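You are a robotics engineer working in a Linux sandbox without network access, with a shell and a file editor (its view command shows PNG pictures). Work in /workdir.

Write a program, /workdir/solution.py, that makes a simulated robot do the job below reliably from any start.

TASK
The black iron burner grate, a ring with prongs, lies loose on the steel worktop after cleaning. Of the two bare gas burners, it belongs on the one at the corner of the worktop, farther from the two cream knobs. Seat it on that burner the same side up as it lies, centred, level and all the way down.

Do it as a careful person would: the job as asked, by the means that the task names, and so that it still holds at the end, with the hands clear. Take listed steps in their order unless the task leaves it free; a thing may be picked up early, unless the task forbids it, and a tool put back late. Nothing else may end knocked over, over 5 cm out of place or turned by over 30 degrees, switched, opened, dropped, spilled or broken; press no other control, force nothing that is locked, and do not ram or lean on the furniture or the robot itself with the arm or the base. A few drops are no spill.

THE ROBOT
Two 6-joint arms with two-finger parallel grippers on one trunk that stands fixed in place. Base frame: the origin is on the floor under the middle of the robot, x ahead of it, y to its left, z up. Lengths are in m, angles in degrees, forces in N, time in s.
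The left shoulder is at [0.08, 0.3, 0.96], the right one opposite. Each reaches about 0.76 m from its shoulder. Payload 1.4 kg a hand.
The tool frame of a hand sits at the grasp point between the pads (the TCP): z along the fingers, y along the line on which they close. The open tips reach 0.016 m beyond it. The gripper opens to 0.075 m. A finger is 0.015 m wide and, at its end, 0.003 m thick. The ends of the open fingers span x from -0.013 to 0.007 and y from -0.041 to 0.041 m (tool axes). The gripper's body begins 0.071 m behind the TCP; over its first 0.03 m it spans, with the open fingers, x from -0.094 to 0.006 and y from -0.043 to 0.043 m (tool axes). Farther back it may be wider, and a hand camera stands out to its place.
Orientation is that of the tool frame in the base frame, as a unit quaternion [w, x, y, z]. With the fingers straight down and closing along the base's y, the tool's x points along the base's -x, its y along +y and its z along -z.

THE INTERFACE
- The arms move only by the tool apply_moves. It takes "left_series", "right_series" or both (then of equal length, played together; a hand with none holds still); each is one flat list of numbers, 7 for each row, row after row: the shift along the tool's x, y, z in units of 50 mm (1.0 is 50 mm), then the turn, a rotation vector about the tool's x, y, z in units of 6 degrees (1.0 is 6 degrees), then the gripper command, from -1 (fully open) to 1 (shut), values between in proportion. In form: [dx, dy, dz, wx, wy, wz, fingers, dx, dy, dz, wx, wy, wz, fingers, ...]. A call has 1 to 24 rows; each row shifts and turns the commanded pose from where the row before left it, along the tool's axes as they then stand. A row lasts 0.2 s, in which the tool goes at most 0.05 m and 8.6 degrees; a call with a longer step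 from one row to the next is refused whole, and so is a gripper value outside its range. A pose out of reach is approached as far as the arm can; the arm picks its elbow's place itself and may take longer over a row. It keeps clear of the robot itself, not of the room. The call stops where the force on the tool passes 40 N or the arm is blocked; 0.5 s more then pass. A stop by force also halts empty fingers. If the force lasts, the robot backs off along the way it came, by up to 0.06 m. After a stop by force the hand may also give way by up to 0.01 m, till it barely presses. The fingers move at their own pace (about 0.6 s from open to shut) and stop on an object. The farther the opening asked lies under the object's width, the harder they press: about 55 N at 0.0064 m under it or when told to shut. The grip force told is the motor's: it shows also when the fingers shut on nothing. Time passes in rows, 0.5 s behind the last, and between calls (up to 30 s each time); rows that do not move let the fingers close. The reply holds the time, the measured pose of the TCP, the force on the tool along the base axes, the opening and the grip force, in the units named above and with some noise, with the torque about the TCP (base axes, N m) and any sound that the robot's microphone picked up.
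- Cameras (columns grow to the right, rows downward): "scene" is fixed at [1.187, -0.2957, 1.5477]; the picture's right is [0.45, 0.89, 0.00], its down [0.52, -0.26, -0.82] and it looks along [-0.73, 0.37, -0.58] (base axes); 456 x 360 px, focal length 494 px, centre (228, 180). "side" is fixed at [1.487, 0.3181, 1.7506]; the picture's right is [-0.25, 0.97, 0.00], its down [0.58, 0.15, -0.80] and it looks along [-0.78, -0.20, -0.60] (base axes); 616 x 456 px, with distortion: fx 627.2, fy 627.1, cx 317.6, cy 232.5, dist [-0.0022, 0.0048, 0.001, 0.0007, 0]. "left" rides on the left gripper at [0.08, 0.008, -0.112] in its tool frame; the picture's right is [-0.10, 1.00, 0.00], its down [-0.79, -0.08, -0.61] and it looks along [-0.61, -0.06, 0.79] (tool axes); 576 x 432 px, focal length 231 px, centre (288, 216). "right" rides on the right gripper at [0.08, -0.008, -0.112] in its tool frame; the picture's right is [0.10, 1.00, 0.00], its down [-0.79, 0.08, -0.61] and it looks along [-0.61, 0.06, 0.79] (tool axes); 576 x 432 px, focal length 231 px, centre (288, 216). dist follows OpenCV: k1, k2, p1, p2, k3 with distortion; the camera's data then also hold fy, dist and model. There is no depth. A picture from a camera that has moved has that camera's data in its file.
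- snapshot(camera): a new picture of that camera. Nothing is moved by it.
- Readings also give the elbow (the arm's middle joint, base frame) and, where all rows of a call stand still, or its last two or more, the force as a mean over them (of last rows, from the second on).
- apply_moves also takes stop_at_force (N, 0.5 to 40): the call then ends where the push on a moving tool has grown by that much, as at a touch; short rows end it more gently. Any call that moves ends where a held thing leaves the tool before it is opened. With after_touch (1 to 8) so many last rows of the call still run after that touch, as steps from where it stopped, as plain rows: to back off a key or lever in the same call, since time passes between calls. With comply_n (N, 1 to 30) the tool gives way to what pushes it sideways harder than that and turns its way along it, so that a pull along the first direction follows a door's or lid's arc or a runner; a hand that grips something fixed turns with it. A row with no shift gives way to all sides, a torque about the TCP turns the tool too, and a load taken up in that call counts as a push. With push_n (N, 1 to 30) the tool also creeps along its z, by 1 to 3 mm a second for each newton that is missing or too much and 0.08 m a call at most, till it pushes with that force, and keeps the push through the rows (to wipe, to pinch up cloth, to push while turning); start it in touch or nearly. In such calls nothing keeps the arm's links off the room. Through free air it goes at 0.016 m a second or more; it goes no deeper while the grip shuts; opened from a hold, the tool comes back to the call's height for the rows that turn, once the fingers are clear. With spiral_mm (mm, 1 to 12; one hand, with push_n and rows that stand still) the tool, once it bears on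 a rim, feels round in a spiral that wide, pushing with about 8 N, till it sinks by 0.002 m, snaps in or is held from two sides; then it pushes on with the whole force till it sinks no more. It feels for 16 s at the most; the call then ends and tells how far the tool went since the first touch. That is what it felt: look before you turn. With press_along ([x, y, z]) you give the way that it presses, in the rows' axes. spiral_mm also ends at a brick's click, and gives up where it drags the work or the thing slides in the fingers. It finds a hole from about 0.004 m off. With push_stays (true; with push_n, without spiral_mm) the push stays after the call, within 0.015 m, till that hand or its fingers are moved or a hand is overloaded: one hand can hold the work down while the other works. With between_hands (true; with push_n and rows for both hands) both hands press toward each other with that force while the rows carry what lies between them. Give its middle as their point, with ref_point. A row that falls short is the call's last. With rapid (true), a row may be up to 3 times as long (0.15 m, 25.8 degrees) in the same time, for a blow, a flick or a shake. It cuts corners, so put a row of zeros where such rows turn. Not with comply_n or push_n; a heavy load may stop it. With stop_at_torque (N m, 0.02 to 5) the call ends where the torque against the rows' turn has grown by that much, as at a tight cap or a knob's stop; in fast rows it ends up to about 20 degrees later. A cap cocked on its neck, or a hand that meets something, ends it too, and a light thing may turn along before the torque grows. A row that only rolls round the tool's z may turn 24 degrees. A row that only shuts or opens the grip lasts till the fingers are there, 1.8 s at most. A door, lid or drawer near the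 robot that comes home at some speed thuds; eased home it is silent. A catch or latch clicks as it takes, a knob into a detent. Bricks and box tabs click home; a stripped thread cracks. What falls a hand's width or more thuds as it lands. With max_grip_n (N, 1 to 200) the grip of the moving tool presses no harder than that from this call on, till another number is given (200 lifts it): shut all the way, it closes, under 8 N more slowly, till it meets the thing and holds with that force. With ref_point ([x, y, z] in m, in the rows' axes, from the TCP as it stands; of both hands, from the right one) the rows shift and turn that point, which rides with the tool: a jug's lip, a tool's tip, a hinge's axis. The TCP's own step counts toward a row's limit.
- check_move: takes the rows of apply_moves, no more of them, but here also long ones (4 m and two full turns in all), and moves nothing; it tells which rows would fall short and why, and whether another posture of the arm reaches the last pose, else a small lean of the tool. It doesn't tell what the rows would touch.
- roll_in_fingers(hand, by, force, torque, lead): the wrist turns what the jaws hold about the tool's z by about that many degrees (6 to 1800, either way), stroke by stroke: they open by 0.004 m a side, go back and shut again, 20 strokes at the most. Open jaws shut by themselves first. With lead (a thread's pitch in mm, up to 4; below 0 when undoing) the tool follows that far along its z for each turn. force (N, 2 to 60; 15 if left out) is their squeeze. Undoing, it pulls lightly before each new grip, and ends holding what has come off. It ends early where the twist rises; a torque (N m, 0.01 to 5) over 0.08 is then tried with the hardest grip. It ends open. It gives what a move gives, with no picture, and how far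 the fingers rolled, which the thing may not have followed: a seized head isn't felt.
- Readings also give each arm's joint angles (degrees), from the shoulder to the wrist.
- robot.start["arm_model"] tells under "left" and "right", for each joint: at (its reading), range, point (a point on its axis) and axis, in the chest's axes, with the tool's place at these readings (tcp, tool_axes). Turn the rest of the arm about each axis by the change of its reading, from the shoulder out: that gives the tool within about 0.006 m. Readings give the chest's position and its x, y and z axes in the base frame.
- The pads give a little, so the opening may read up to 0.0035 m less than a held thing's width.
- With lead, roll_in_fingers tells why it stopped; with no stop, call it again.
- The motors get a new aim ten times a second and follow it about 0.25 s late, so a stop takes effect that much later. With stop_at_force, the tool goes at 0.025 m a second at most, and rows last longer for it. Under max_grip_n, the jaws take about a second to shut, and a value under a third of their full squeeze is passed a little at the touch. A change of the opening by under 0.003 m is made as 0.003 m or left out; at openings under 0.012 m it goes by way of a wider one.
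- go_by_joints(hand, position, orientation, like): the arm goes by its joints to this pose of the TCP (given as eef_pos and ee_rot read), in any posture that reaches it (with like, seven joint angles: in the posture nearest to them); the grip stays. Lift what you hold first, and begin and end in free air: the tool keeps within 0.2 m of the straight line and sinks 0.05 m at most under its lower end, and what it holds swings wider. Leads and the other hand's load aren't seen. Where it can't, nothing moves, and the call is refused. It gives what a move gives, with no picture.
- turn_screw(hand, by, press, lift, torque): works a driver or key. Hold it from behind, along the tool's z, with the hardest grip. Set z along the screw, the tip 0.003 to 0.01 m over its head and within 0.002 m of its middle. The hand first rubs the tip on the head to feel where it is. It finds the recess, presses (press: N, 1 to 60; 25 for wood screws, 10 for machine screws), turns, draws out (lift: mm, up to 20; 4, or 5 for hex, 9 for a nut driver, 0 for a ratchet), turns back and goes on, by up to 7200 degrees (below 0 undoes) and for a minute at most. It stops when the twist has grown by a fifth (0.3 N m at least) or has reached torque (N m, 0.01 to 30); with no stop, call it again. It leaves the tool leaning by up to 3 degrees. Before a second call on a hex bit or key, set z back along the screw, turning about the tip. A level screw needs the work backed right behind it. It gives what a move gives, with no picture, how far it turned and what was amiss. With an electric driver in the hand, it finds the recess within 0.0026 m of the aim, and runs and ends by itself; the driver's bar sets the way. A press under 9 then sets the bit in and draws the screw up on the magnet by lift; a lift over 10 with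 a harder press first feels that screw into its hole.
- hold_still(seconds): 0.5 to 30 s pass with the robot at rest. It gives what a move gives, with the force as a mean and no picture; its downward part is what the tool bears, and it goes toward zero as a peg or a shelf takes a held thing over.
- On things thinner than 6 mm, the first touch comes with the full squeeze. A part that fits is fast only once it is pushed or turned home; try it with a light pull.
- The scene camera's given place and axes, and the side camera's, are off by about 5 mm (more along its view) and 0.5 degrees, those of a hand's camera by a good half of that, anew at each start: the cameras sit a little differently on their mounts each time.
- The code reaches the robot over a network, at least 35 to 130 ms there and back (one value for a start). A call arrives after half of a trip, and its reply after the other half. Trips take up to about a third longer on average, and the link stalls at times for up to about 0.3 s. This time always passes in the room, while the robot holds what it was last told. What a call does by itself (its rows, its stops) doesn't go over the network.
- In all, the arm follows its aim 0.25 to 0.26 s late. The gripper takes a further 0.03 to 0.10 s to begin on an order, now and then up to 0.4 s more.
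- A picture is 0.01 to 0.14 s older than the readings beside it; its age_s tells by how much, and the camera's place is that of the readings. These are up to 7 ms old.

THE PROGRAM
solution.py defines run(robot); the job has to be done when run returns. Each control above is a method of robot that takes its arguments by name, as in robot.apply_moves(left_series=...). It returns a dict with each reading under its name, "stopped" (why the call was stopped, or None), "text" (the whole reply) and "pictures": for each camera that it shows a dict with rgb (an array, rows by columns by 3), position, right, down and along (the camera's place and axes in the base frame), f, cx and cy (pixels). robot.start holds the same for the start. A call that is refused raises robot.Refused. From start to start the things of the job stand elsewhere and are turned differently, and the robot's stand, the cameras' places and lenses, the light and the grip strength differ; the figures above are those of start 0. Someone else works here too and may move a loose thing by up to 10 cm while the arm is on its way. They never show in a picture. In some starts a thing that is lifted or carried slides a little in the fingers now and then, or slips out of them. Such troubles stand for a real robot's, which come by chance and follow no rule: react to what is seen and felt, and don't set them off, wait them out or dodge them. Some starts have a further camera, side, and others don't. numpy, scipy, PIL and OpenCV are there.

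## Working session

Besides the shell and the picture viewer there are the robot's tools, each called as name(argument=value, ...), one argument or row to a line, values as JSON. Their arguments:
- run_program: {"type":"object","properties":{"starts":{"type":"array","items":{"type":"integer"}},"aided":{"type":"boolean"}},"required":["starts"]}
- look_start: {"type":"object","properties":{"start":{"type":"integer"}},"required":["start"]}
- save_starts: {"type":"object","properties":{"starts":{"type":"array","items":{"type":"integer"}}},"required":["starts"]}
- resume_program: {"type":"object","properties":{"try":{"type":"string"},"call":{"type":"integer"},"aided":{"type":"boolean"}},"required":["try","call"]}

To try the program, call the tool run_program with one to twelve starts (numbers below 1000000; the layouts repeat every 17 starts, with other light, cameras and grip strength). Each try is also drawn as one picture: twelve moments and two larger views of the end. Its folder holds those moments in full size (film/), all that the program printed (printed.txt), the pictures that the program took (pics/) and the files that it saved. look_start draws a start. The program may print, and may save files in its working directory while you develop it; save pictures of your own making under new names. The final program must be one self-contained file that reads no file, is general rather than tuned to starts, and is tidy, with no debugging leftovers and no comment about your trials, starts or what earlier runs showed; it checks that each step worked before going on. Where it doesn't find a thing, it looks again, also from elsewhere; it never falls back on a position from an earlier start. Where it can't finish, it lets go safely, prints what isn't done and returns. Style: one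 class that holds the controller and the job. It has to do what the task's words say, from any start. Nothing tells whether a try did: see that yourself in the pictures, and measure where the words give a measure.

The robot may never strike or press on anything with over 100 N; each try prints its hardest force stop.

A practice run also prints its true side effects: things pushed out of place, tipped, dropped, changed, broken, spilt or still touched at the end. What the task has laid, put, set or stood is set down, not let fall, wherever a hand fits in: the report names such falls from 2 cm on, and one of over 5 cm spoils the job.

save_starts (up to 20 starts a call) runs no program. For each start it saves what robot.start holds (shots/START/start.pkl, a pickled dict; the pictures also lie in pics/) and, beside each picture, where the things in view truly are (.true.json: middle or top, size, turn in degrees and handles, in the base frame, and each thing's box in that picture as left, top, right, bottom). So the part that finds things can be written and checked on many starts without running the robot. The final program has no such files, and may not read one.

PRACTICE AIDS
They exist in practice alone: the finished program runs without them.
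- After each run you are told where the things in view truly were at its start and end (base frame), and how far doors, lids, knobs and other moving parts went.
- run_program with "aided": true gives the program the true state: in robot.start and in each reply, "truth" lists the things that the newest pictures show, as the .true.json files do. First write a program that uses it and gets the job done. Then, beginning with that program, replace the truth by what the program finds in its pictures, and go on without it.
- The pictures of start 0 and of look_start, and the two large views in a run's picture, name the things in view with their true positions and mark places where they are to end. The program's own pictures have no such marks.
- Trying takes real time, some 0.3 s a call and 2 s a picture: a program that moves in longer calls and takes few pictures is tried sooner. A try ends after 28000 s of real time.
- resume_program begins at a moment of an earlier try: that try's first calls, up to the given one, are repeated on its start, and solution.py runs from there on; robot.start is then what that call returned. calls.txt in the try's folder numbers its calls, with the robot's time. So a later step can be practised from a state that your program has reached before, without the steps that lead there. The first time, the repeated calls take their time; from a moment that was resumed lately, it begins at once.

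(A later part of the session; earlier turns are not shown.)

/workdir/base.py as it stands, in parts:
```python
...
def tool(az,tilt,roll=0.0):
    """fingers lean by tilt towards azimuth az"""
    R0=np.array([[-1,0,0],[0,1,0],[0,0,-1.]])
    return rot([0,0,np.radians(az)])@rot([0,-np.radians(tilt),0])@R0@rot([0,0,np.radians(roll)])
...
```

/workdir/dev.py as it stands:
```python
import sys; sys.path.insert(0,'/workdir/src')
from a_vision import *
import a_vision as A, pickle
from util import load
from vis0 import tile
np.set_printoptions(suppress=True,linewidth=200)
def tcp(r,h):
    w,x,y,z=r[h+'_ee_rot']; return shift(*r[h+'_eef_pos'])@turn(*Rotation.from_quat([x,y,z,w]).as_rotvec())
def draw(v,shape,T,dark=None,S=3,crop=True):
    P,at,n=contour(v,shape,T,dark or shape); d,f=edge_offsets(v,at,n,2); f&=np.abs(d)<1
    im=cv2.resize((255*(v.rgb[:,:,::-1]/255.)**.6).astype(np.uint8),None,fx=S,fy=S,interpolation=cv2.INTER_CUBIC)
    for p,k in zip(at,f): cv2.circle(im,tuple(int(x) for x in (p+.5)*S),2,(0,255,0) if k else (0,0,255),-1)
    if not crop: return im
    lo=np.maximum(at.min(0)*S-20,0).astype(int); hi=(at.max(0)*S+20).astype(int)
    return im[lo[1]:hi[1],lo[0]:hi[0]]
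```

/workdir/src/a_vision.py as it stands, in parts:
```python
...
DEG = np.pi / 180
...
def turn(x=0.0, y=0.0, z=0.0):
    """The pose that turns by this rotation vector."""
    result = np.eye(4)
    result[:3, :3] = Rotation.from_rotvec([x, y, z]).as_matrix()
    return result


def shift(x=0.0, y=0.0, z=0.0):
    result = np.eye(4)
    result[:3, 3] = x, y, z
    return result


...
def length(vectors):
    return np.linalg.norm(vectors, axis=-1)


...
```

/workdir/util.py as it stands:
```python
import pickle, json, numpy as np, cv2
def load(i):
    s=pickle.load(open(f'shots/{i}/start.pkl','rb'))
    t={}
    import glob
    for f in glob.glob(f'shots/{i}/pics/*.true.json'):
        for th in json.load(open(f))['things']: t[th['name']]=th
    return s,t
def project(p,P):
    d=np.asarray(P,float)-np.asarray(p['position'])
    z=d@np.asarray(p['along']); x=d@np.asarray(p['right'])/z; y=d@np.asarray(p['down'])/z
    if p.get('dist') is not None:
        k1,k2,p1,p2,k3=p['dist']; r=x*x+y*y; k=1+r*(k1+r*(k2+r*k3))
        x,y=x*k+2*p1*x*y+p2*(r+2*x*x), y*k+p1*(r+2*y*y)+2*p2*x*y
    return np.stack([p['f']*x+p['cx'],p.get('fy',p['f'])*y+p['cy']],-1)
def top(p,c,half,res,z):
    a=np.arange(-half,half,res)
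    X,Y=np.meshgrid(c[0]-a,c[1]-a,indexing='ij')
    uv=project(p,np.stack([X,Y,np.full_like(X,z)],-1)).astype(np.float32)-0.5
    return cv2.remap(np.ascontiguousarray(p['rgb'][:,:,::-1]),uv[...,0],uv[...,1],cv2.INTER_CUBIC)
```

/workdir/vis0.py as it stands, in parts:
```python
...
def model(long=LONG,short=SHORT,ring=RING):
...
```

View /workdir/my/a.png

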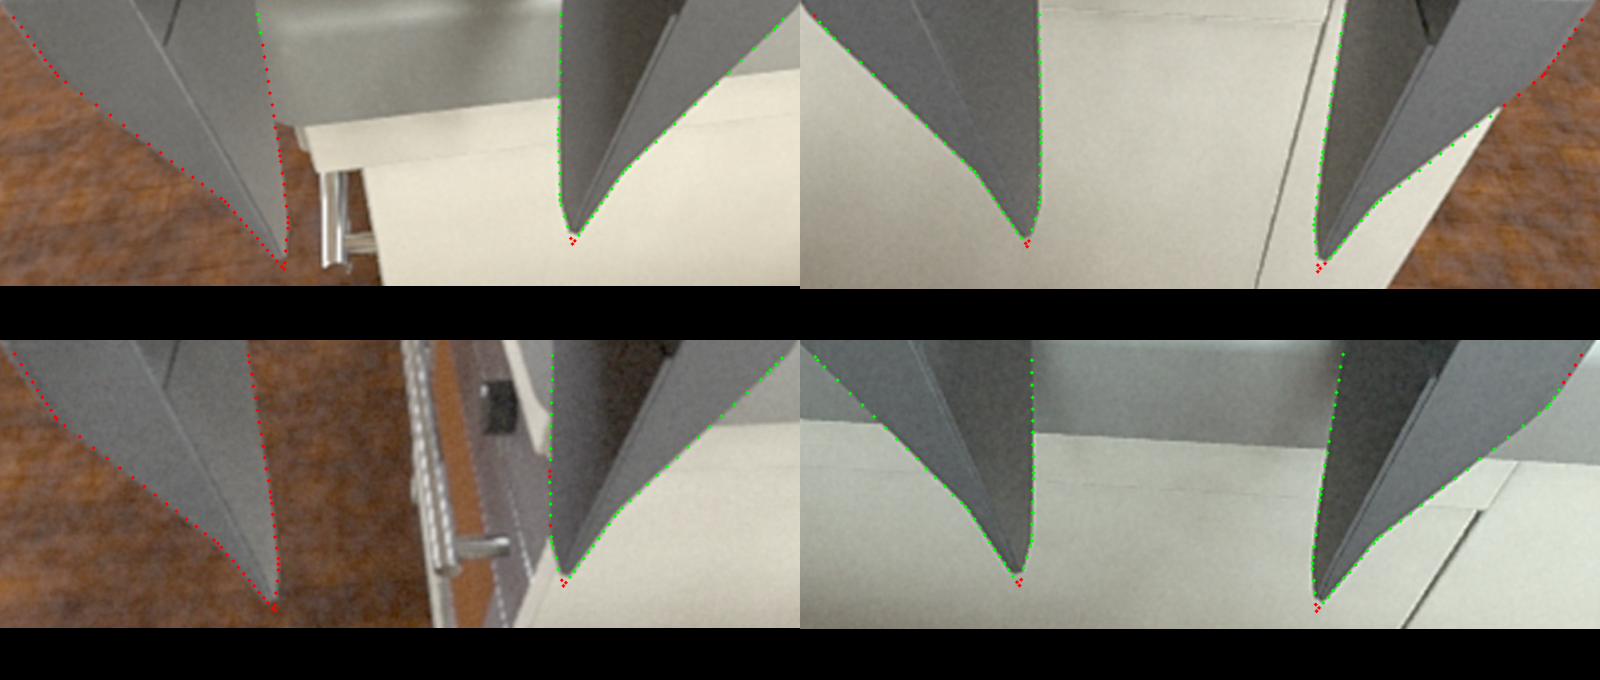

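```bash
cd /workdir; cat > src/b_arm.py <<'E'


# ---------------------------------------------------------------- arms

def arm_geometry(model, chest):
    """The lengths of an arm, from the joint axes in the robot's own model of it."""
    points, axes = np.array(model["point"]), np.array(model["axis"])
    wrist = points[5] + axes[5] * (axes[5] @ (points[6] - points[5]))
    return SimpleNamespace(
        foot=np.r_[points[0, :2], points[1, 2]] + chest, offset=length((points[1] - points[0])[:2]),
        links=length(np.diff([points[1], points[3], points[4], wrist], axis=0)),
        wrist=np.array(model["tool_axes"]) @ (wrist - model["tcp"]))


def joints_for(arm, tool):
    """The angles (swing, shoulder, elbow, wrist pitch, wrist yaw, roll) for one
    tool pose or a stack of them, and the reach that the arm has left there."""
    upper, fore, last = arm.links
    x, y, z = np.moveaxis(tool[..., :3, :3] @ arm.wrist + tool[..., :3, 3] - arm.foot, -1, 0)
    swing = np.arctan2(y, x)
    cos, sin = np.cos(swing)[..., None], np.sin(swing)[..., None]
    ahead = cos * tool[..., 0, :3] + sin * tool[..., 1, :3]
    aside = cos * tool[..., 1, :3] - sin * tool[..., 0, :3]
    pitch = np.arctan2(ahead[..., 2], tool[..., 2, 2]) % (2 * np.pi)
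    out, up = np.hypot(x, y) - arm.offset - last * np.sin(pitch), z - last * np.cos(pitch)
    span = np.hypot(out, up)
    elbow = np.arccos(np.clip((span ** 2 - upper ** 2 - fore ** 2) / (2 * upper * fore), -1, 1))
    shoulder = np.arctan2(out, up) - np.arctan2(fore * np.sin(elbow), upper + fore * np.cos(elbow))
    angles = [swing, shoulder, elbow, pitch - shoulder - elbow,
              -np.arcsin(aside[..., 2]), np.arctan2(aside[..., 0], aside[..., 1])]
    return np.stack(angles, -1), upper + fore - span


def joint_frames(arm, angles):
    """The poses of the six joints and, last, that of the tool."""
    steps = [arm.foot, (arm.offset, 0, 0), *((0, 0, link) for link in arm.links), (0, 0, 0)]
    frames = [np.eye(4)]
    for step, axis, angle in zip(steps, JOINT_AXES, angles):
        frames.append(frames[-1] @ shift(*step) @ turn(*axis * angle))
    return frames[1:] + [frames[-1] @ shift(*-arm.wrist)]


def load_torques(arm, angles, centre):
    """The joint torques that bear the grate's weight, acting at this point."""
    return np.array([frame[:3, :3] @ axis @ np.cross(centre - frame[:3, 3], [0, 0, WEIGHT])
                     for frame, axis in zip(joint_frames(arm, angles), JOINT_AXES)])


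def leaning(azimuth, tilt):
    """The tool with its fingers tilted from straight down toward this azimuth."""
    return turn(z=azimuth) @ turn(y=np.pi - tilt)
E
cat > t5.py <<'E'
from dev import *
JOINT_AXES=np.eye(3)[[2,1,1,1,0,2]]; WEIGHT=7.3
exec(open('src/b_arm.py').read())
s,t=load(1); arm=arm_geometry(s['arm_model']['right'],s['chest position']); print(arm)
for tag,c,r in pickle.load(open('runs/004_start1/log.pkl','rb'))[:30]:
    if 'time' not in r: continue
    T=tcp(r,'right'); q,m=joints_for(arm,T); qc,_=joints_for(arm,c['right']); assert np.abs(joint_frames(arm,q)[-1]-T).max()<1e-6
    g=[x for x in r['truth'] if x['name']=='burner grate'][0]
    print(tag.ljust(5),((qc-q)/DEG).round(1),load_torques(arm,q,np.array(g['centre'])).round(2) if tag in('lift','hold') else '')
E
python3 t5.py
```

```text
namespace(foot=array([ 0.0601, -0.3002,  0.9599]), offset=np.float64(0.020000249998437525), links=array([0.26399169, 0.25231942, 0.07391581]), wrist=array([-0.043944  ,  0.00008208, -0.1663749 ]))
up    [ 0.  -0.5 -0.5  0.3  0.  -0. ] 
pre   [ 0.2  1.  -1.1  0.1  0.4  0.5] 
pre2  [ 0.2  0.8 -0.  -0.3  0.1 -0.3] 
pre2  [ 0.   0.8  0.3 -0.4 -0.1 -0.4] 
at    [ 0.1  0.9  0.  -0.2 -0.  -0.3] 
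shut  [ 0.1  0.9 -0.1  0.2  0.4 -0.2] 
lift  [ 0.2  0.4 -1.   1.1  0.4 -0.3] [ 0.   -3.79 -2.66 -0.82 -0.35  0.32]
lift  [ 0.2 -1.  -1.  -0.9  0.2 -0.3] [ 0.   -3.73 -2.58 -0.73 -0.35  0.28]
lift  [ 0.1 -2.2 -2.2 -2.6 -0.7  0.4] [ 0.   -3.71 -2.55 -0.71 -0.33  0.27]
lift  [ 0.  -2.5 -2.5 -3.9 -1.7  1.6] [ 0.   -3.75 -2.59 -0.76 -0.32  0.29]
lift  [ 0.1 -2.9 -2.4 -4.5 -1.8  2.1] [ 0.   -3.79 -2.63 -0.81 -0.33  0.31]
lift  [ 0.1 -2.6 -2.8 -4.5 -2.   2. ] [ 0.   -3.8  -2.64 -0.83 -0.34  0.32]
lift  [ 0.  -1.6 -3.5 -3.7 -2.2  2. ] [ 0.   -3.81 -2.65 -0.87 -0.33  0.33]
hold  [ 0.  -1.7 -3.3 -3.8 -2.2  2. ] [ 0.   -3.81 -2.66 -0.87 -0.33  0.33]
down  [ 0.1  0.8  0.5 -1.7  0.7  0.1] 
open  [ 0.2  0.9  0.6 -1.9  0.6  0.1] 
away  [ 0.1  1.2 -1.6  1.1  0.5  0.2] 
pre   [ 0.2 -0.4  0.2 -0.2 -0.3 -0.5] 
pre2  [ 0.   0.8  0.5 -0.5 -0.3 -0.3] 
pre2  [ 0.   0.7  0.1 -0.3 -0.1 -0.1] 
at    [ 0.   0.6  0.1 -0.2  0.1  0.2] 
```

```bash
cd /workdir; ls; echo; cat src/a_vision.py
```

```text
base.py
dev.py
e1.py
e2.py
e3.py
fit0.py
kin2.py
mont.py
montage.py
my
pics
pr.sh
runs
shots
solution.py
src
start0
t2.py
t3.py
t4.py
t5.py
t_fixed.py
util.py
vis0.py

"""Seat the loose burner grate on the burner at the corner of the worktop.

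The grate and the burner are found by fitting their outlines to the pictures.
A prong that is pinched by its sides pivots under the grate's weight, so the
grate is lifted by a short prong clamped end to end. Where one arm cannot reach
both ends of the way, the grate is set down in between for the other one.
Lengths are in m and angles in radians; poses are 4 x 4 matrices.
"""
from types import SimpleNamespace

import cv2
import numpy as np
from scipy.ndimage import map_coordinates
from scipy.spatial.transform import Rotation

DEG = np.pi / 180

# The grate, from its middle at the level of its feet. The corners of a prong
# are (distance from the middle, height, radius of the rounded edge).
LONG_PRONG = np.array([
    [42.9, 19.9, 3.2], [96.0, 20.3, 3.3], [133.4, 20.1, 3.3], [138.1, 16.0, 3.3],
    [138.8, 5.0, 2.9], [135.8, 3.8, 3.2], [117.8, 9.9, 3.1], [94.0, 4.6, 3.5],
    [88.3, 7.2, 3.2], [69.0, 14.0, 2.5]]) / 1000
SHORT_PRONG = np.array([
    [66.5, 19.6, 3.0], [96.0, 20.0, 3.7], [115.0, 19.0, 4.0], [118.0, 11.3, 3.4],
    [93.2, 4.0, 2.9], [88.0, 7.3, 2.5]]) / 1000
RING = np.array([95.3, 4.9, 3.6]) / 1000

# The burner, from its middle at the level of the worktop.
BOWL_RIM = np.array([0.114, -0.004, 0.0])
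CAP_CIRCLE = 0.033

# The outline of a finger as its hand's camera sees it, in tool axes, with y
# counted outward from the pad.
FINGER = np.array([[-80, 0, -62], [-22, 0, -3], [-6, 0, 15], [2, 2, 16], [3, 6, 2], [3, 14, -35], [3, 22, -66], [3, 0, -71]]) / 1000

# How far a fit may leave its first guess: shifts, then turns, in base axes.
FREE = np.array([0.02, 0.02, 0.02, 0.1, 0.1, 0.1])
LYING = np.array([0.02, 0.02, 1e-6, 1e-6, 1e-6, 0.1])
UNTURNED = np.array([0.02, 0.02, 0.02, 1e-6, 1e-6, 1e-6])


# ---------------------------------------------------------------- geometry

def turn(x=0.0, y=0.0, z=0.0):
    """The pose that turns by this rotation vector."""
    result = np.eye(4)
    result[:3, :3] = Rotation.from_rotvec([x, y, z]).as_matrix()
    return result


def shift(x=0.0, y=0.0, z=0.0):
    result = np.eye(4)
    result[:3, 3] = x, y, z
    return result


def turn_about(point, vector):
    return shift(*point) @ turn(*vector) @ shift(*-point)


def transform(pose, points):
    return points @ pose[..., :3, :3].swapaxes(-1, -2) + pose[..., None, :3, 3]


def inverse(pose):
    return np.linalg.inv(pose)


def length(vectors):
    return np.linalg.norm(vectors, axis=-1)


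def unit(vectors):
    return vectors / (length(vectors)[..., None] + 1e-12)


def rotation_vector(pose):
    return Rotation.from_matrix(pose[:3, :3]).as_rotvec()


def difference(pose, other):
    """The shift and the turn, in base axes, that lead from other to pose."""
    return np.r_[(pose - other)[:3, 3], rotation_vector(pose @ inverse(other))]


def nudged(pose, step):
    """The pose after a shift and a turn about its own origin, in base axes."""
    return shift(*step[:3]) @ turn_about(pose[:3, 3], step[3:]) @ pose


def heading(pose):
    return np.arctan2(pose[1, 0], pose[0, 0])


def around(profile, angles):
    """Rows (radius, ...) as rows (x, y, ...) at these angles about the z axis."""
    profile = np.atleast_2d(profile)
    return np.vstack([np.c_[profile[:, :1] * [np.cos(a), np.sin(a)], profile[:, 1:]]
                      for a in np.atleast_1d(angles)])


# ---------------------------------------------------------------- outlines

def make_shape(plates, wires=()):
    """A dark body of plates and wires, each given as rows (x, y, z, edge radius)."""
    beads, tangents = [], []
    for plate in plates:
        sides = unit(np.roll(plate, -1, 0)[:, :3] - plate[:, :3])
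        beads.append(plate)
        tangents.append(unit(sides + np.roll(sides, 1, 0)))
    for line in [np.vstack([plate, plate[:1]]) for plate in plates] + list(wires):
        for a, b in zip(line, line[1:]):
            count = max(1, round(length((b - a)[:3]) / 0.003))
            beads.append(a + np.outer((np.arange(count) + 0.5) / count, b - a))
            tangents.append(np.tile(unit((b - a)[:3]), (count, 1)))
    beads = np.vstack(beads)
    return SimpleNamespace(points=beads[:, :3], radii=beads[:, 3], tangents=np.vstack(tangents),
                           plates=list(plates), wires=list(wires))


GRATE = make_shape(
    [around(LONG_PRONG if k % 2 else SHORT_PRONG, k * 45 * DEG) for k in range(8)],
    [around(RING, (k * 45 + np.linspace(7, 38, 21)) * DEG) for k in range(8)])
BOWL = make_shape([around(BOWL_RIM, np.arange(0, 360, 2) * DEG)])


def grate_with_bowl(grate, burner):
    """Both as one shape, in the grate's frame."""
    rim = BOWL.plates[0].copy()
    rim[:, :3] = transform(inverse(grate) @ burner, rim[:, :3])
    return make_shape(GRATE.plates + [rim], GRATE.wires)


def fingers(opening):
    plate = np.c_[FINGER + [0, opening / 2, 0], np.zeros(len(FINGER))]
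    return make_shape([plate, plate * [1, -1, 1, 1]])


def make_view(picture):
    rgb = np.asarray(picture["rgb"], np.float32)
    axes = np.array([picture[name] for name in ("right", "down", "along")]).T
    return SimpleNamespace(
        rgb=rgb, grey=cv2.GaussianBlur(rgb.mean(2), (0, 0), 0.6),
        hidden=np.zeros(rgb.shape[:2], np.uint8),
        pose=shift(*picture["position"]) @ turn(*rotation_vector(axes)),
        focal=np.array([picture["f"], picture.get("fy", picture["f"])]),
        centre=np.array([picture["cx"], picture["cy"]]) - 0.5, dist=picture.get("dist"))


def pixels(view, points):
    local = transform(inverse(view.pose), points)
    depth = np.maximum(local[..., 2], 0.005)
    x, y = local[..., 0] / depth, local[..., 1] / depth
    if view.dist is not None:
        k1, k2, p1, p2, k3 = view.dist
        r = np.minimum(x * x + y * y, 2.0)
        x, y = (x * k + 2 * p1 * x * y + p2 * (r + 2 * x * x),
                y * k + p1 * (r + 2 * y * y) + 2 * p2 * x * y)
    return np.clip(np.stack([x, y], -1) * view.focal + view.centre, -3e4, 3e4)


def sample(image, at):
    return map_coordinates(image, [at[..., 1], at[..., 0]], order=1, mode="nearest")


def masked(mask, at, zoom=1):
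    """Which of these pixels lie in the mask or outside the picture."""
    at = (at + 0.5) * zoom - 0.5
    return map_coordinates(mask, [at[..., 1], at[..., 0]], order=0, cval=1) > 0


def silhouette(view, shape, pose, zoom=1):
    def fixed_point(points):
        at = (pixels(view, transform(pose, points)) + 0.5) * zoom - 0.5
        return np.round(at * 8).astype(np.int32)

    mask = np.zeros(np.multiply(view.grey.shape, zoom), np.uint8)
    for plate in shape.plates:
        cv2.fillPoly(mask, [fixed_point(plate[:, :3])], 1, shift=3)
    depths = transform(inverse(view.pose) @ pose, shape.points)[:, 2]
    for at, radius, depth in zip(fixed_point(shape.points).tolist(), shape.radii, depths):
        if depth > 0.015 and radius > 0:
            cv2.circle(mask, at, int(radius / depth * view.focal[0] * zoom * 8), 1, -1, shift=3)
    return mask


def contour(view, shape, pose, dark):
    """Points on the shape's outline that stand free of the shape dark: their
    places, their pixels and the outward normals in the picture."""
    beads = np.tile(transform(pose, shape.points), (2, 1))
    tangents = np.vstack([shape.tangents, -shape.tangents]) @ pose[:3, :3].T
    rays = beads - view.pose[:3, 3]
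    outward = np.cross(tangents, unit(rays))
    points = beads + unit(outward) * np.tile(shape.radii, 2)[:, None]
    at = pixels(view, points)
    normals = unit(pixels(view, points + 1e-4 * tangents) - at)[:, ::-1] * [1, -1]
    body = silhouette(view, dark, pose, 3)
    seen = ((length(outward) > 0.25) & (rays @ view.pose[:3, 2] > 0.03) & ~masked(view.hidden, at)
            & ~masked(body, at + normals, 3) & ~masked(body, at + 2.5 * normals, 3))
    return points[seen], at[seen], normals[seen]


def edge_offsets(view, at, normals, reach):
    """How far along each normal the picture steps from dark to light, and where it does."""
    steps = np.arange(-reach - 1, reach + 1.01, 0.5)
    profile = sample(view.grey, at[:, None] + normals[:, None] * steps[:, None])
    steps = steps[2:-2]
    slope = profile[:, 3:-1] - profile[:, 1:-3]
    contrast = (profile[:, 4:] - profile[:, :-4]) / (profile[:, 4:] + 8)
    before, middle, after = slope[:, :-2], slope[:, 1:-1], slope[:, 2:]
    peak = (middle > before) & (middle >= after) & (contrast[:, 1:-1] > 0.17)
    merit = peak * middle * np.exp(-0.5 * (steps[1:-1] / reach) ** 2)
    exact = steps[1:-1] + 0.25 * peak * (before - after) / np.minimum(before - 2 * middle + after, -1e-6)
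    best = np.arange(len(at)), merit.argmax(1)
    return exact[best], merit[best] > 0


def fit(view, shape, guess, freedom, reaches, dark=None):
    """Pull a shape's outline onto the picture's edges, within ever shorter reaches (pixels).

    Gives the pose, the count and share of outline points that then lie on an
    edge, and the doubt that these leave about the place."""
    pose = guess
    for reach in reaches:
        points, at, normals = contour(view, shape, pose, dark or shape)
        if len(at) < 20:
            return SimpleNamespace(pose=guess, count=0, share=0.0, doubt=1.0)
        offsets, found = edge_offsets(view, at, normals, reach)
        pull = np.stack([((pixels(view, points + 1e-5 * axis) - at) * normals).sum(1) / 1e-5
                         for axis in np.eye(3)], 1)
        noise = np.hypot(1.0, 0.0007 * length(pull))
        jacobian = np.c_[pull, np.cross(points - pose[:3, 3], pull)] / noise[:, None]
        offsets = offsets / noise
        prior = np.diag((reach / freedom) ** 2)
        step = np.zeros(6)
        for _ in range(5):
            weighted = jacobian.T * found / (1 + ((offsets - jacobian @ step) * 3 / reach) ** 2)
            information = weighted @ jacobian + prior
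            step = np.linalg.solve(information, weighted @ offsets + prior @ difference(guess, pose))
        pose = nudged(pose, step)
    good = found & (np.abs(offsets - jacobian @ step) < 0.9)
    return SimpleNamespace(pose=pose, count=good.sum(), share=good.mean(),
                           doubt=np.sqrt(np.trace(inverse(information)[:3, :3])))


def likely_poses(view, shape, guess, pivot, spread, count):
    """Poses near the guess at which the shape covers dark pixels and has light ones round it."""
    points, at, normals = contour(view, shape, guess, shape)
    if len(at) < 20:
        return []
    keep = np.linspace(0, len(at) - 1, 200).astype(int)
    across = normals[keep] @ view.pose[:3, :2].T
    probes = transform(inverse(guess), np.vstack([points[keep] - 0.003 * across,
                                                  points[keep] + 0.007 * across]))
    random = np.random.default_rng(0)
    steps = random.normal(size=(count, 600, 6)) * spread
    for blur, scatter in (3, 0.4), (2.5, 0.25), (2, 0.15), (1.5, 0.08), (1, 0.0):
        moves = np.tile(np.eye(4), steps.shape[:2] + (1, 1))
        moves[..., :3, :3] = Rotation.from_rotvec(steps.reshape(-1, 6)[:, 3:]).as_matrix().reshape(count, -1, 3, 3)
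        moves[..., :3, 3] = steps[..., :3] + pivot
        poses = moves @ shift(*-pivot) @ guess
        at = pixels(view, transform(poses, probes))
        inside, outside = np.split(sample(np.log(cv2.GaussianBlur(view.grey, (0, 0), blur) + 8), at), 2, -1)
        unseen = np.logical_or(*np.split(masked(view.hidden, at), 2, -1))
        order = np.argsort(-(np.clip(outside - inside, -0.5, 0.5) * ~unseen).sum(-1))
        best = np.take_along_axis(steps, order[:, :8, None], 1)
        steps = np.repeat(best, 25, 1) + random.normal(size=(count, 200, 6)) * spread * scatter
    return list(poses[np.arange(count), order[:, 0]])


# ---------------------------------------------------------------- searching

CELL = 0.003
AREA = np.stack(np.meshgrid(np.arange(0.2, 1.2, CELL), np.arange(-0.7, 0.7, CELL), [0.0],
                            indexing="ij"), -1)[:, :, 0]


def from_above(view, height):
    """The log brightness of the level area at this height, and which of it is in view."""
    at = pixels(view, AREA + [0, 0, height])
    return np.log(sample(view.grey, at) + 8), ~masked(view.hidden, at)


def stencil_sums(values, seen, offsets):
    """For each cell, the sum of the seen values at these offsets from it, and their count."""
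    cells = np.round(offsets / CELL).astype(int)
    half = np.abs(cells).max()
    kernel = np.zeros((2 * half + 1, 2 * half + 1), np.float32)
    np.add.at(kernel, tuple((cells + half).T), 1)
    return np.array([cv2.filter2D(np.float32(layer), -1, kernel, borderType=cv2.BORDER_CONSTANT)
                     for layer in (values * seen, seen)])


def peaks(scores, count, apart):
    """The best places in a stack of score maps, as (layer, x, y)."""
    for _ in range(count):
        layer, row, column = np.unravel_index(scores.argmax(), scores.shape)
        yield layer, AREA[row, column, 0], AREA[row, column, 1]
        scores = np.where(length(AREA - AREA[row, column]) < apart, -np.inf, scores)


def find_bowls(view, freedom):
    """Fits of the black, round drip bowls in a picture; their size tells their height."""
    heights = np.arange(0.76, 1.03, 0.025)
    angles = np.arange(0, 360, 5) * DEG
    scores = []
    for height in heights:
        light, seen = from_above(view, height)
        inside, inside_count = stencil_sums(light, seen, around([[0.07], [0.09], [0.105]], angles))
        outside, outside_count = stencil_sums(light, seen, around([[0.124], [0.134]], angles))
        contrast = outside / (outside_count + 0.01) - inside / (inside_count + 0.01)
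        scores.append(contrast * (inside_count > 1.2 * len(angles)) * (outside_count > 0.8 * len(angles)))
    bowls = []
    for layer, x, y in peaks(np.array(scores), 5, 0.1):
        bowl = fit(view, BOWL, shift(x, y, heights[layer]), freedom, (8, 6, 6, 4, 3, 2, 2))
        if (bowl.share > 0.6 and bowl.count > 110
                and all(length((bowl.pose - other.pose)[:2, 3]) > 0.15 for other in bowls)):
            bowls.append(bowl)
    return bowls


def worktop_beyond(view, bowl, other):
    """How much steel is seen past a bowl, on its side away from the other one (0 to 1)."""
    def colours(points):
        at = pixels(view, transform(bowl, points))
        at = at[~masked(view.hidden, at)]
        return np.log(np.stack([sample(view.rgb[..., k], at) for k in range(3)], -1) + 8)

    away = (bowl - other)[:2, 3]
    steel = np.median(colours(around([0.133, 0], np.arange(0, 360, 5) * DEG)), 0)
    patch = around([[radius, 0] for radius in np.arange(0.23, 0.3, 0.01)],
                   np.arctan2(away[1], away[0]) + np.linspace(-35, 35, 30) * DEG)
    change = colours(patch) - steel
    alike = (np.ptp(change, axis=1) < 0.12) & (np.abs(change.mean(1)) < 0.4)
    return (alike.sum() + 0.4 * (len(patch) - len(alike))) / len(patch)


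def find_burner(view, freedom):
    """The fit of the burner past which the worktop ends, with its x axis through a cap."""
    bowls = find_bowls(view, freedom)[:2]
    if not bowls:
        return None
    burner = bowls[0]
    if len(bowls) == 2:
        first, second = (bowl.pose for bowl in bowls)
        if worktop_beyond(view, second, first) < worktop_beyond(view, first, second):
            burner = bowls[1]
    angles = np.arange(0, 360, 5) * DEG
    caps = sample(view.grey, pixels(view, transform(burner.pose, around([CAP_CIRCLE, 0], angles))))
    burner.pose = burner.pose @ turn(z=np.angle(caps @ np.exp(4j * angles)) / 4)
    return burner


def find_grate(view, burner):
    """The fit of the grate, wherever it lies on the worktop or over this burner."""
    layers = []
    for height in burner[2, 3] + np.array([RING[1], 0.016]):
        light, seen = from_above(view, height)
        disc = cv2.getStructuringElement(cv2.MORPH_ELLIPSE, (17, 17))
        thin_and_dark = np.clip(cv2.morphologyEx(light, cv2.MORPH_BLACKHAT, disc) * 2 - 0.3, 0, 1)
        over_bowl = masked(silhouette(view, BOWL, burner), pixels(view, AREA + [0, 0, height]))
        layers.append((thin_and_dark, seen & ~over_bowl))
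    ring = stencil_sums(*layers[0], around(RING[:1], np.arange(0, 360, 5) * DEG))
    quarters = np.arange(4) * 90 * DEG
    turns = np.arange(0, 90, 3) * DEG
    scores = []
    for angle in turns:
        prongs = np.vstack([around(np.arange(0.08, 0.119, 0.005)[:, None], angle + quarters),
                            around(np.arange(0.065, 0.139, 0.004)[:, None], angle + quarters + 45 * DEG)])
        gaps = around([[0.06], [0.075], [0.12], [0.135]], angle + (np.arange(8) + 0.5) * 45 * DEG)
        iron, iron_count = ring + stencil_sums(*layers[1], prongs)
        stray, stray_count = stencil_sums(*layers[1], gaps)
        scores.append(iron / (iron_count + 12) - stray / (stray_count + 1))
    fits = []
    for layer, x, y in peaks(np.array(scores), 4, 0.02):
        guess = shift(x, y, burner[2, 3]) @ turn(z=turns[layer])
        for reaches in (4, 3, 2), (2, 2):
            grate = fit(view, GRATE, guess, LYING, reaches, grate_with_bowl(guess, burner))
            guess = grate.pose
        fits.append(grate)
    return max((grate for grate in fits if grate.share > 0.5 and grate.count > 40),
               key=lambda grate: grate.count, default=None)
```

```bash
cd /workdir; cat src/b_arm.py; echo ------; cat base.py; echo ------; cat e3.py; echo -----; cat dev.py; echo -----; cat util.py
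```

```text
# ---------------------------------------------------------------- arms

def arm_geometry(model, chest):
    """The lengths of an arm, from the joint axes in the robot's own model of it."""
    points, axes = np.array(model["point"]), np.array(model["axis"])
    wrist = points[5] + axes[5] * (axes[5] @ (points[6] - points[5]))
    return SimpleNamespace(
        foot=np.r_[points[0, :2], points[1, 2]] + chest, offset=length((points[1] - points[0])[:2]),
        links=length(np.diff([points[1], points[3], points[4], wrist], axis=0)),
        wrist=np.array(model["tool_axes"]) @ (wrist - model["tcp"]))


def joints_for(arm, tool):
    """The angles (swing, shoulder, elbow, wrist pitch, wrist yaw, roll) for one
    tool pose or a stack of them, and the reach that the arm has left there."""
    upper, fore, last = arm.links
    x, y, z = np.moveaxis(tool[..., :3, :3] @ arm.wrist + tool[..., :3, 3] - arm.foot, -1, 0)
    swing = np.arctan2(y, x)
    cos, sin = np.cos(swing)[..., None], np.sin(swing)[..., None]
    ahead = cos * tool[..., 0, :3] + sin * tool[..., 1, :3]
    aside = cos * tool[..., 1, :3] - sin * tool[..., 0, :3]
    pitch = np.arctan2(ahead[..., 2], tool[..., 2, 2]) % (2 * np.pi)
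    out, up = np.hypot(x, y) - arm.offset - last * np.sin(pitch), z - last * np.cos(pitch)
    span = np.hypot(out, up)
    elbow = np.arccos(np.clip((span ** 2 - upper ** 2 - fore ** 2) / (2 * upper * fore), -1, 1))
    shoulder = np.arctan2(out, up) - np.arctan2(fore * np.sin(elbow), upper + fore * np.cos(elbow))
    angles = [swing, shoulder, elbow, pitch - shoulder - elbow,
              -np.arcsin(aside[..., 2]), np.arctan2(aside[..., 0], aside[..., 1])]
    return np.stack(angles, -1), upper + fore - span


def joint_frames(arm, angles):
    """The poses of the six joints and, last, that of the tool."""
    steps = [arm.foot, (arm.offset, 0, 0), *((0, 0, link) for link in arm.links), (0, 0, 0)]
    frames = [np.eye(4)]
    for step, axis, angle in zip(steps, JOINT_AXES, angles):
        frames.append(frames[-1] @ shift(*step) @ turn(*axis * angle))
    return frames[1:] + [frames[-1] @ shift(*-arm.wrist)]


def load_torques(arm, angles, centre):
    """The joint torques that bear the grate's weight, acting at this point."""
    return np.array([frame[:3, :3] @ axis @ np.cross(centre - frame[:3, 3], [0, 0, WEIGHT])
                     for frame, axis in zip(joint_frames(arm, angles), JOINT_AXES)])


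def leaning(azimuth, tilt):
    """The tool with its fingers tilted from straight down toward this azimuth."""
    return turn(z=azimuth) @ turn(y=np.pi - tilt)
------
import pickle
import numpy as np, cv2
from scipy.spatial.transform import Rotation as Rot

def unit(v):
    v=np.asarray(v,float); return v/np.linalg.norm(v)
def rot(v): return Rot.from_rotvec(v).as_matrix()
def rotvec(R): return Rot.from_matrix(R).as_rotvec()
def pose(R,p):
    T=np.eye(4); T[:3,:3]=R; T[:3,3]=p; return T
def tool(az,tilt,roll=0.0):
    """fingers lean by tilt towards azimuth az"""
    R0=np.array([[-1,0,0],[0,1,0],[0,0,-1.]])
    return rot([0,0,np.radians(az)])@rot([0,-np.radians(tilt),0])@R0@rot([0,0,np.radians(roll)])
class Kin:
    def __init__(s,m,chest):
        s.at=np.array(m['at']); s.range=np.array(m['range']); s.pt=np.array(m['point'])+chest; s.ax=np.array(m['axis'])
        A=np.array(m['tool_axes']).T
        u,_,v=np.linalg.svd(A); s.T0=pose(u@v,np.array(m['tcp'])+chest)
    def fk(s,q,jac=False):
        T=np.eye(4); P=[];A=[]
        for i in range(7):
            P.append(T[:3,:3]@s.pt[i]+T[:3,3]); A.append(T[:3,:3]@s.ax[i])
            R=rot(s.ax[i]*np.radians(q[i]-s.at[i])); T=T@pose(R,s.pt[i]-R@s.pt[i])
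        T=T@s.T0
        if jac:
            P=np.array(P);A=np.array(A)
            return T,np.vstack([np.cross(A,T[:3,3]-P).T,A.T]),P
        return T
    def ik(s,T,q=None):
        q=s.at.copy() if q is None else np.array(q,float)
        for _ in range(60):
            F,J,_p=s.fk(q,True)
            e=np.r_[T[:3,3]-F[:3,3],0.2*rotvec(T[:3,:3]@F[:3,:3].T)]
            if np.linalg.norm(e)<1e-4: break
            J[3:]*=0.2
            d=np.degrees(J.T@np.linalg.solve(J@J.T+1e-4*np.eye(6),e)); d*=min(1,20/np.abs(d).max())
            q=np.clip(q+d,s.range[:,0],s.range[:,1])
        return q,np.linalg.norm(e)
class Dev:
    def __init__(s,robot):
        s.r=robot; s.last=robot.start; s.log=[]
        s.cmd={h:s.meas(h) for h in('left','right')}; s.grip={h:(-1. if s.last[h+'_grip_width']>0.03 else 1.) for h in s.cmd}
    def meas(s,h):
        w,x,y,z=s.last[h+'_ee_rot']; return pose(Rot.from_quat([x,y,z,w]).as_matrix(),s.last[h+'_eef_pos'])
    def show(s,tag,hands):
        r=s.last
        for h in hands:
            M=s.meas(h);C=s.cmd[h]
            print(f"{tag} t={r['time']:.1f} {h} p={M[:3,3].round(4)} dp={((M-C)[:3,3]*1000).round(1)} dr={np.degrees(rotvec(M[:3,:3]@C[:3,:3].T)).round(1)} F={r[h+'_contact_force']} M={r[h+'_ft_torque']} w={r[h+'_grip_width']} g={r[h+'_grasp_force']} q={r[h+'_joint angles']} stop={r['stopped']}")
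        for t in r.get('truth') or []:
            if isinstance(t,dict) and t.get('name')=='burner grate': print('     grate',t['centre'],t['yaw'],t['tilt'],t['foot_top_z']); break
    def move(s,goals,step=0.03,turn=6.,tag='',still=0,**kw):
        n=1
        for h,G in goals.items():
            C=s.cmd[h]
            n=max(n,int(np.ceil(np.linalg.norm((G-C)[:3,3])/step)),int(np.ceil(np.degrees(np.linalg.norm(rotvec(C[:3,:3].T@G[:3,:3])))/turn)))
        rows={}
        for h,G in goals.items():
            C=s.cmd[h]; w=rotvec(C[:3,:3].T@G[:3,:3])/n; d=(G-C)[:3,3]/n; R=C[:3,:3]; rows[h]=[]
            for i in range(n):
                rows[h].append([*(R.T@d/0.05),*(np.degrees(w)/6),s.grip[h]]); R=R@rot(w)
            rows[h]+=[[0]*6+[s.grip[h]]]*still
            s.cmd[h]=G.copy()
        for i in range(0,n+still,24):
            s.last=s.r.apply_moves(**{h+'_series':[float(x) for r in rows[h][i:i+24] for x in r] for h in rows},**kw)
            if s.last['stopped']: break
        s.log.append((tag,{h:c.copy() for h,c in s.cmd.items()},s.last)); s.show(tag,goals)
        return s.last
    def snap(s,cam,tag=''):
        r=s.r.snapshot(camera=cam); s.log.append((tag+':'+cam,{h:c.copy() for h,c in s.cmd.items()},r)); return r
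    def save(s): pickle.dump(s.log,open('log.pkl','wb'))
------
def truthG(r):
    t=[t for t in r['truth'] if t['name']=='burner grate'][0]
    return pose(rot([0,0,np.radians(t['yaw'])]),[*t['centre'][:2],0.91])
def servo(d,h,G,n=3,tag='',**kw):
    for i in range(n):
        M=d.meas(h); C=d.cmd[h]
        if i and np.linalg.norm((G-M)[:3,3])<0.001: break
        d.move({h:pose(G[:3,:3]@M[:3,:3].T@C[:3,:3],C[:3,3]+G[:3,3]-M[:3,3])},tag=tag,**kw)
def sh(T,v): return pose(T[:3,:3],T[:3,3]+v)
def see(d,h,G,M,n=12):
    r=d.snap(h); v=View(r['pictures'][h]); hand_mask(v,d.meas(h),d.last[h+'_grip_width']); best=None
    for k in range(n):
        D=pose(rot(np.random.randn(3)*0.03*(k>0)),np.random.randn(3)*0.005*(k>0))
        try: o=track(v,D@np.linalg.inv(v.T)@G,M,[16,12,10,8,6,4,3,2,2])
        except Exception: continue
        if best is None or o[1]>best[1]: best=o
    G=v.T@best[0]; X=np.linalg.inv(G)@d.meas(h)
    print('   see',round(best[1],2),G[:3,3].round(4),'tcp in grate r,z',round(np.hypot(*X[:2,3]),4),X[2,3].round(4),'tilt',np.degrees(np.arccos(-X[2,2])).round(1))
    return G

def grasp(G,h,kind,r,tilt):
    az=np.degrees(np.arctan2(G[1,3]-(0.3 if h=='left' else -0.3),G[0,3]-0.06)-np.arctan2(G[1,0],G[0,0]))
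    if kind=='flat':
        a=45+90*round((az-45)/90); b=a+180
    else:
        a=90*round(az/90); b=a+(90 if a>az else -90)
    return pose(tool(a,tilt),[r*np.cos(np.radians(b)),r*np.sin(np.radians(b)),0.018])
def run(robot):
    d=Dev(robot); M=model(); h='right'
    d.move({h:sh(d.cmd[h],[0,0,0.12]) for h in d.cmd},tag='up')
    for kind,r,tilt in [('end',0.0925,30),('flat',0.086,42),('flat',0.065,42),('flat',0.12,42)]:
        G=truthG(d.last); X=grasp(G,h,kind,r,tilt); op=0.2 if kind=='flat' else -1
        print('=====',kind,r,tilt)
        d.grip[h]=op
        servo(d,h,sh(G@X,[0,0,0.06]),1,'pre'); G=see(d,h,G,M)
        servo(d,h,sh(G@X,[0,0,0.025]),2,'pre2'); G=see(d,h,G,M,3)
        servo(d,h,G@X,2,'at',step=0.01); G=see(d,h,G,M,3)
        d.grip[h]=1; d.move({h:d.cmd[h]},tag='shut',still=2); C=d.cmd[h]; G=see(d,h,G,M,3); Y=np.linalg.inv(d.meas(h))@G; A=d.meas(h)
        for z in (0.01,0.02,0.03,0.04,0.05,0.06,0.07):
            servo(d,h,sh(A,[0,0,z]),1,step=0.008,tag='lift')
        see(d,h,d.meas(h)@Y,M)
        d.move({h:d.cmd[h]},tag='hold',still=22); d.snap('side'); see(d,h,d.meas(h)@Y,M)
        d.move({h:C},step=0.008,tag='down')
        d.grip[h]=op; d.move({h:d.cmd[h]},tag='open',still=2)
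        d.move({h:sh(C,[0,0,0.08])},tag='away')
    d.save()
-----
import sys; sys.path.insert(0,'/workdir/src')
from a_vision import *
import a_vision as A, pickle
from util import load
from vis0 import tile
np.set_printoptions(suppress=True,linewidth=200)
def tcp(r,h):
    w,x,y,z=r[h+'_ee_rot']; return shift(*r[h+'_eef_pos'])@turn(*Rotation.from_quat([x,y,z,w]).as_rotvec())
def draw(v,shape,T,dark=None,S=3,crop=True):
    P,at,n=contour(v,shape,T,dark or shape); d,f=edge_offsets(v,at,n,2); f&=np.abs(d)<1
    im=cv2.resize((255*(v.rgb[:,:,::-1]/255.)**.6).astype(np.uint8),None,fx=S,fy=S,interpolation=cv2.INTER_CUBIC)
    for p,k in zip(at,f): cv2.circle(im,tuple(int(x) for x in (p+.5)*S),2,(0,255,0) if k else (0,0,255),-1)
    if not crop: return im
    lo=np.maximum(at.min(0)*S-20,0).astype(int); hi=(at.max(0)*S+20).astype(int)
    return im[lo[1]:hi[1],lo[0]:hi[0]]
-----
import pickle, json, numpy as np, cv2
def load(i):
    s=pickle.load(open(f'shots/{i}/start.pkl','rb'))
    t={}
    import glob
    for f in glob.glob(f'shots/{i}/pics/*.true.json'):
        for th in json.load(open(f))['things']: t[th['name']]=th
    return s,t
def project(p,P):
    d=np.asarray(P,float)-np.asarray(p['position'])
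    z=d@np.asarray(p['along']); x=d@np.asarray(p['right'])/z; y=d@np.asarray(p['down'])/z
    if p.get('dist') is not None:
        k1,k2,p1,p2,k3=p['dist']; r=x*x+y*y; k=1+r*(k1+r*(k2+r*k3))
        x,y=x*k+2*p1*x*y+p2*(r+2*x*x), y*k+p1*(r+2*y*y)+2*p2*x*y
    return np.stack([p['f']*x+p['cx'],p.get('fy',p['f'])*y+p['cy']],-1)
def top(p,c,half,res,z):
    a=np.arange(-half,half,res)
    X,Y=np.meshgrid(c[0]-a,c[1]-a,indexing='ij')
    uv=project(p,np.stack([X,Y,np.full_like(X,z)],-1)).astype(np.float32)-0.5
    return cv2.remap(np.ascontiguousarray(p['rgb'][:,:,::-1]),uv[...,0],uv[...,1],cv2.INTER_CUBIC)
```

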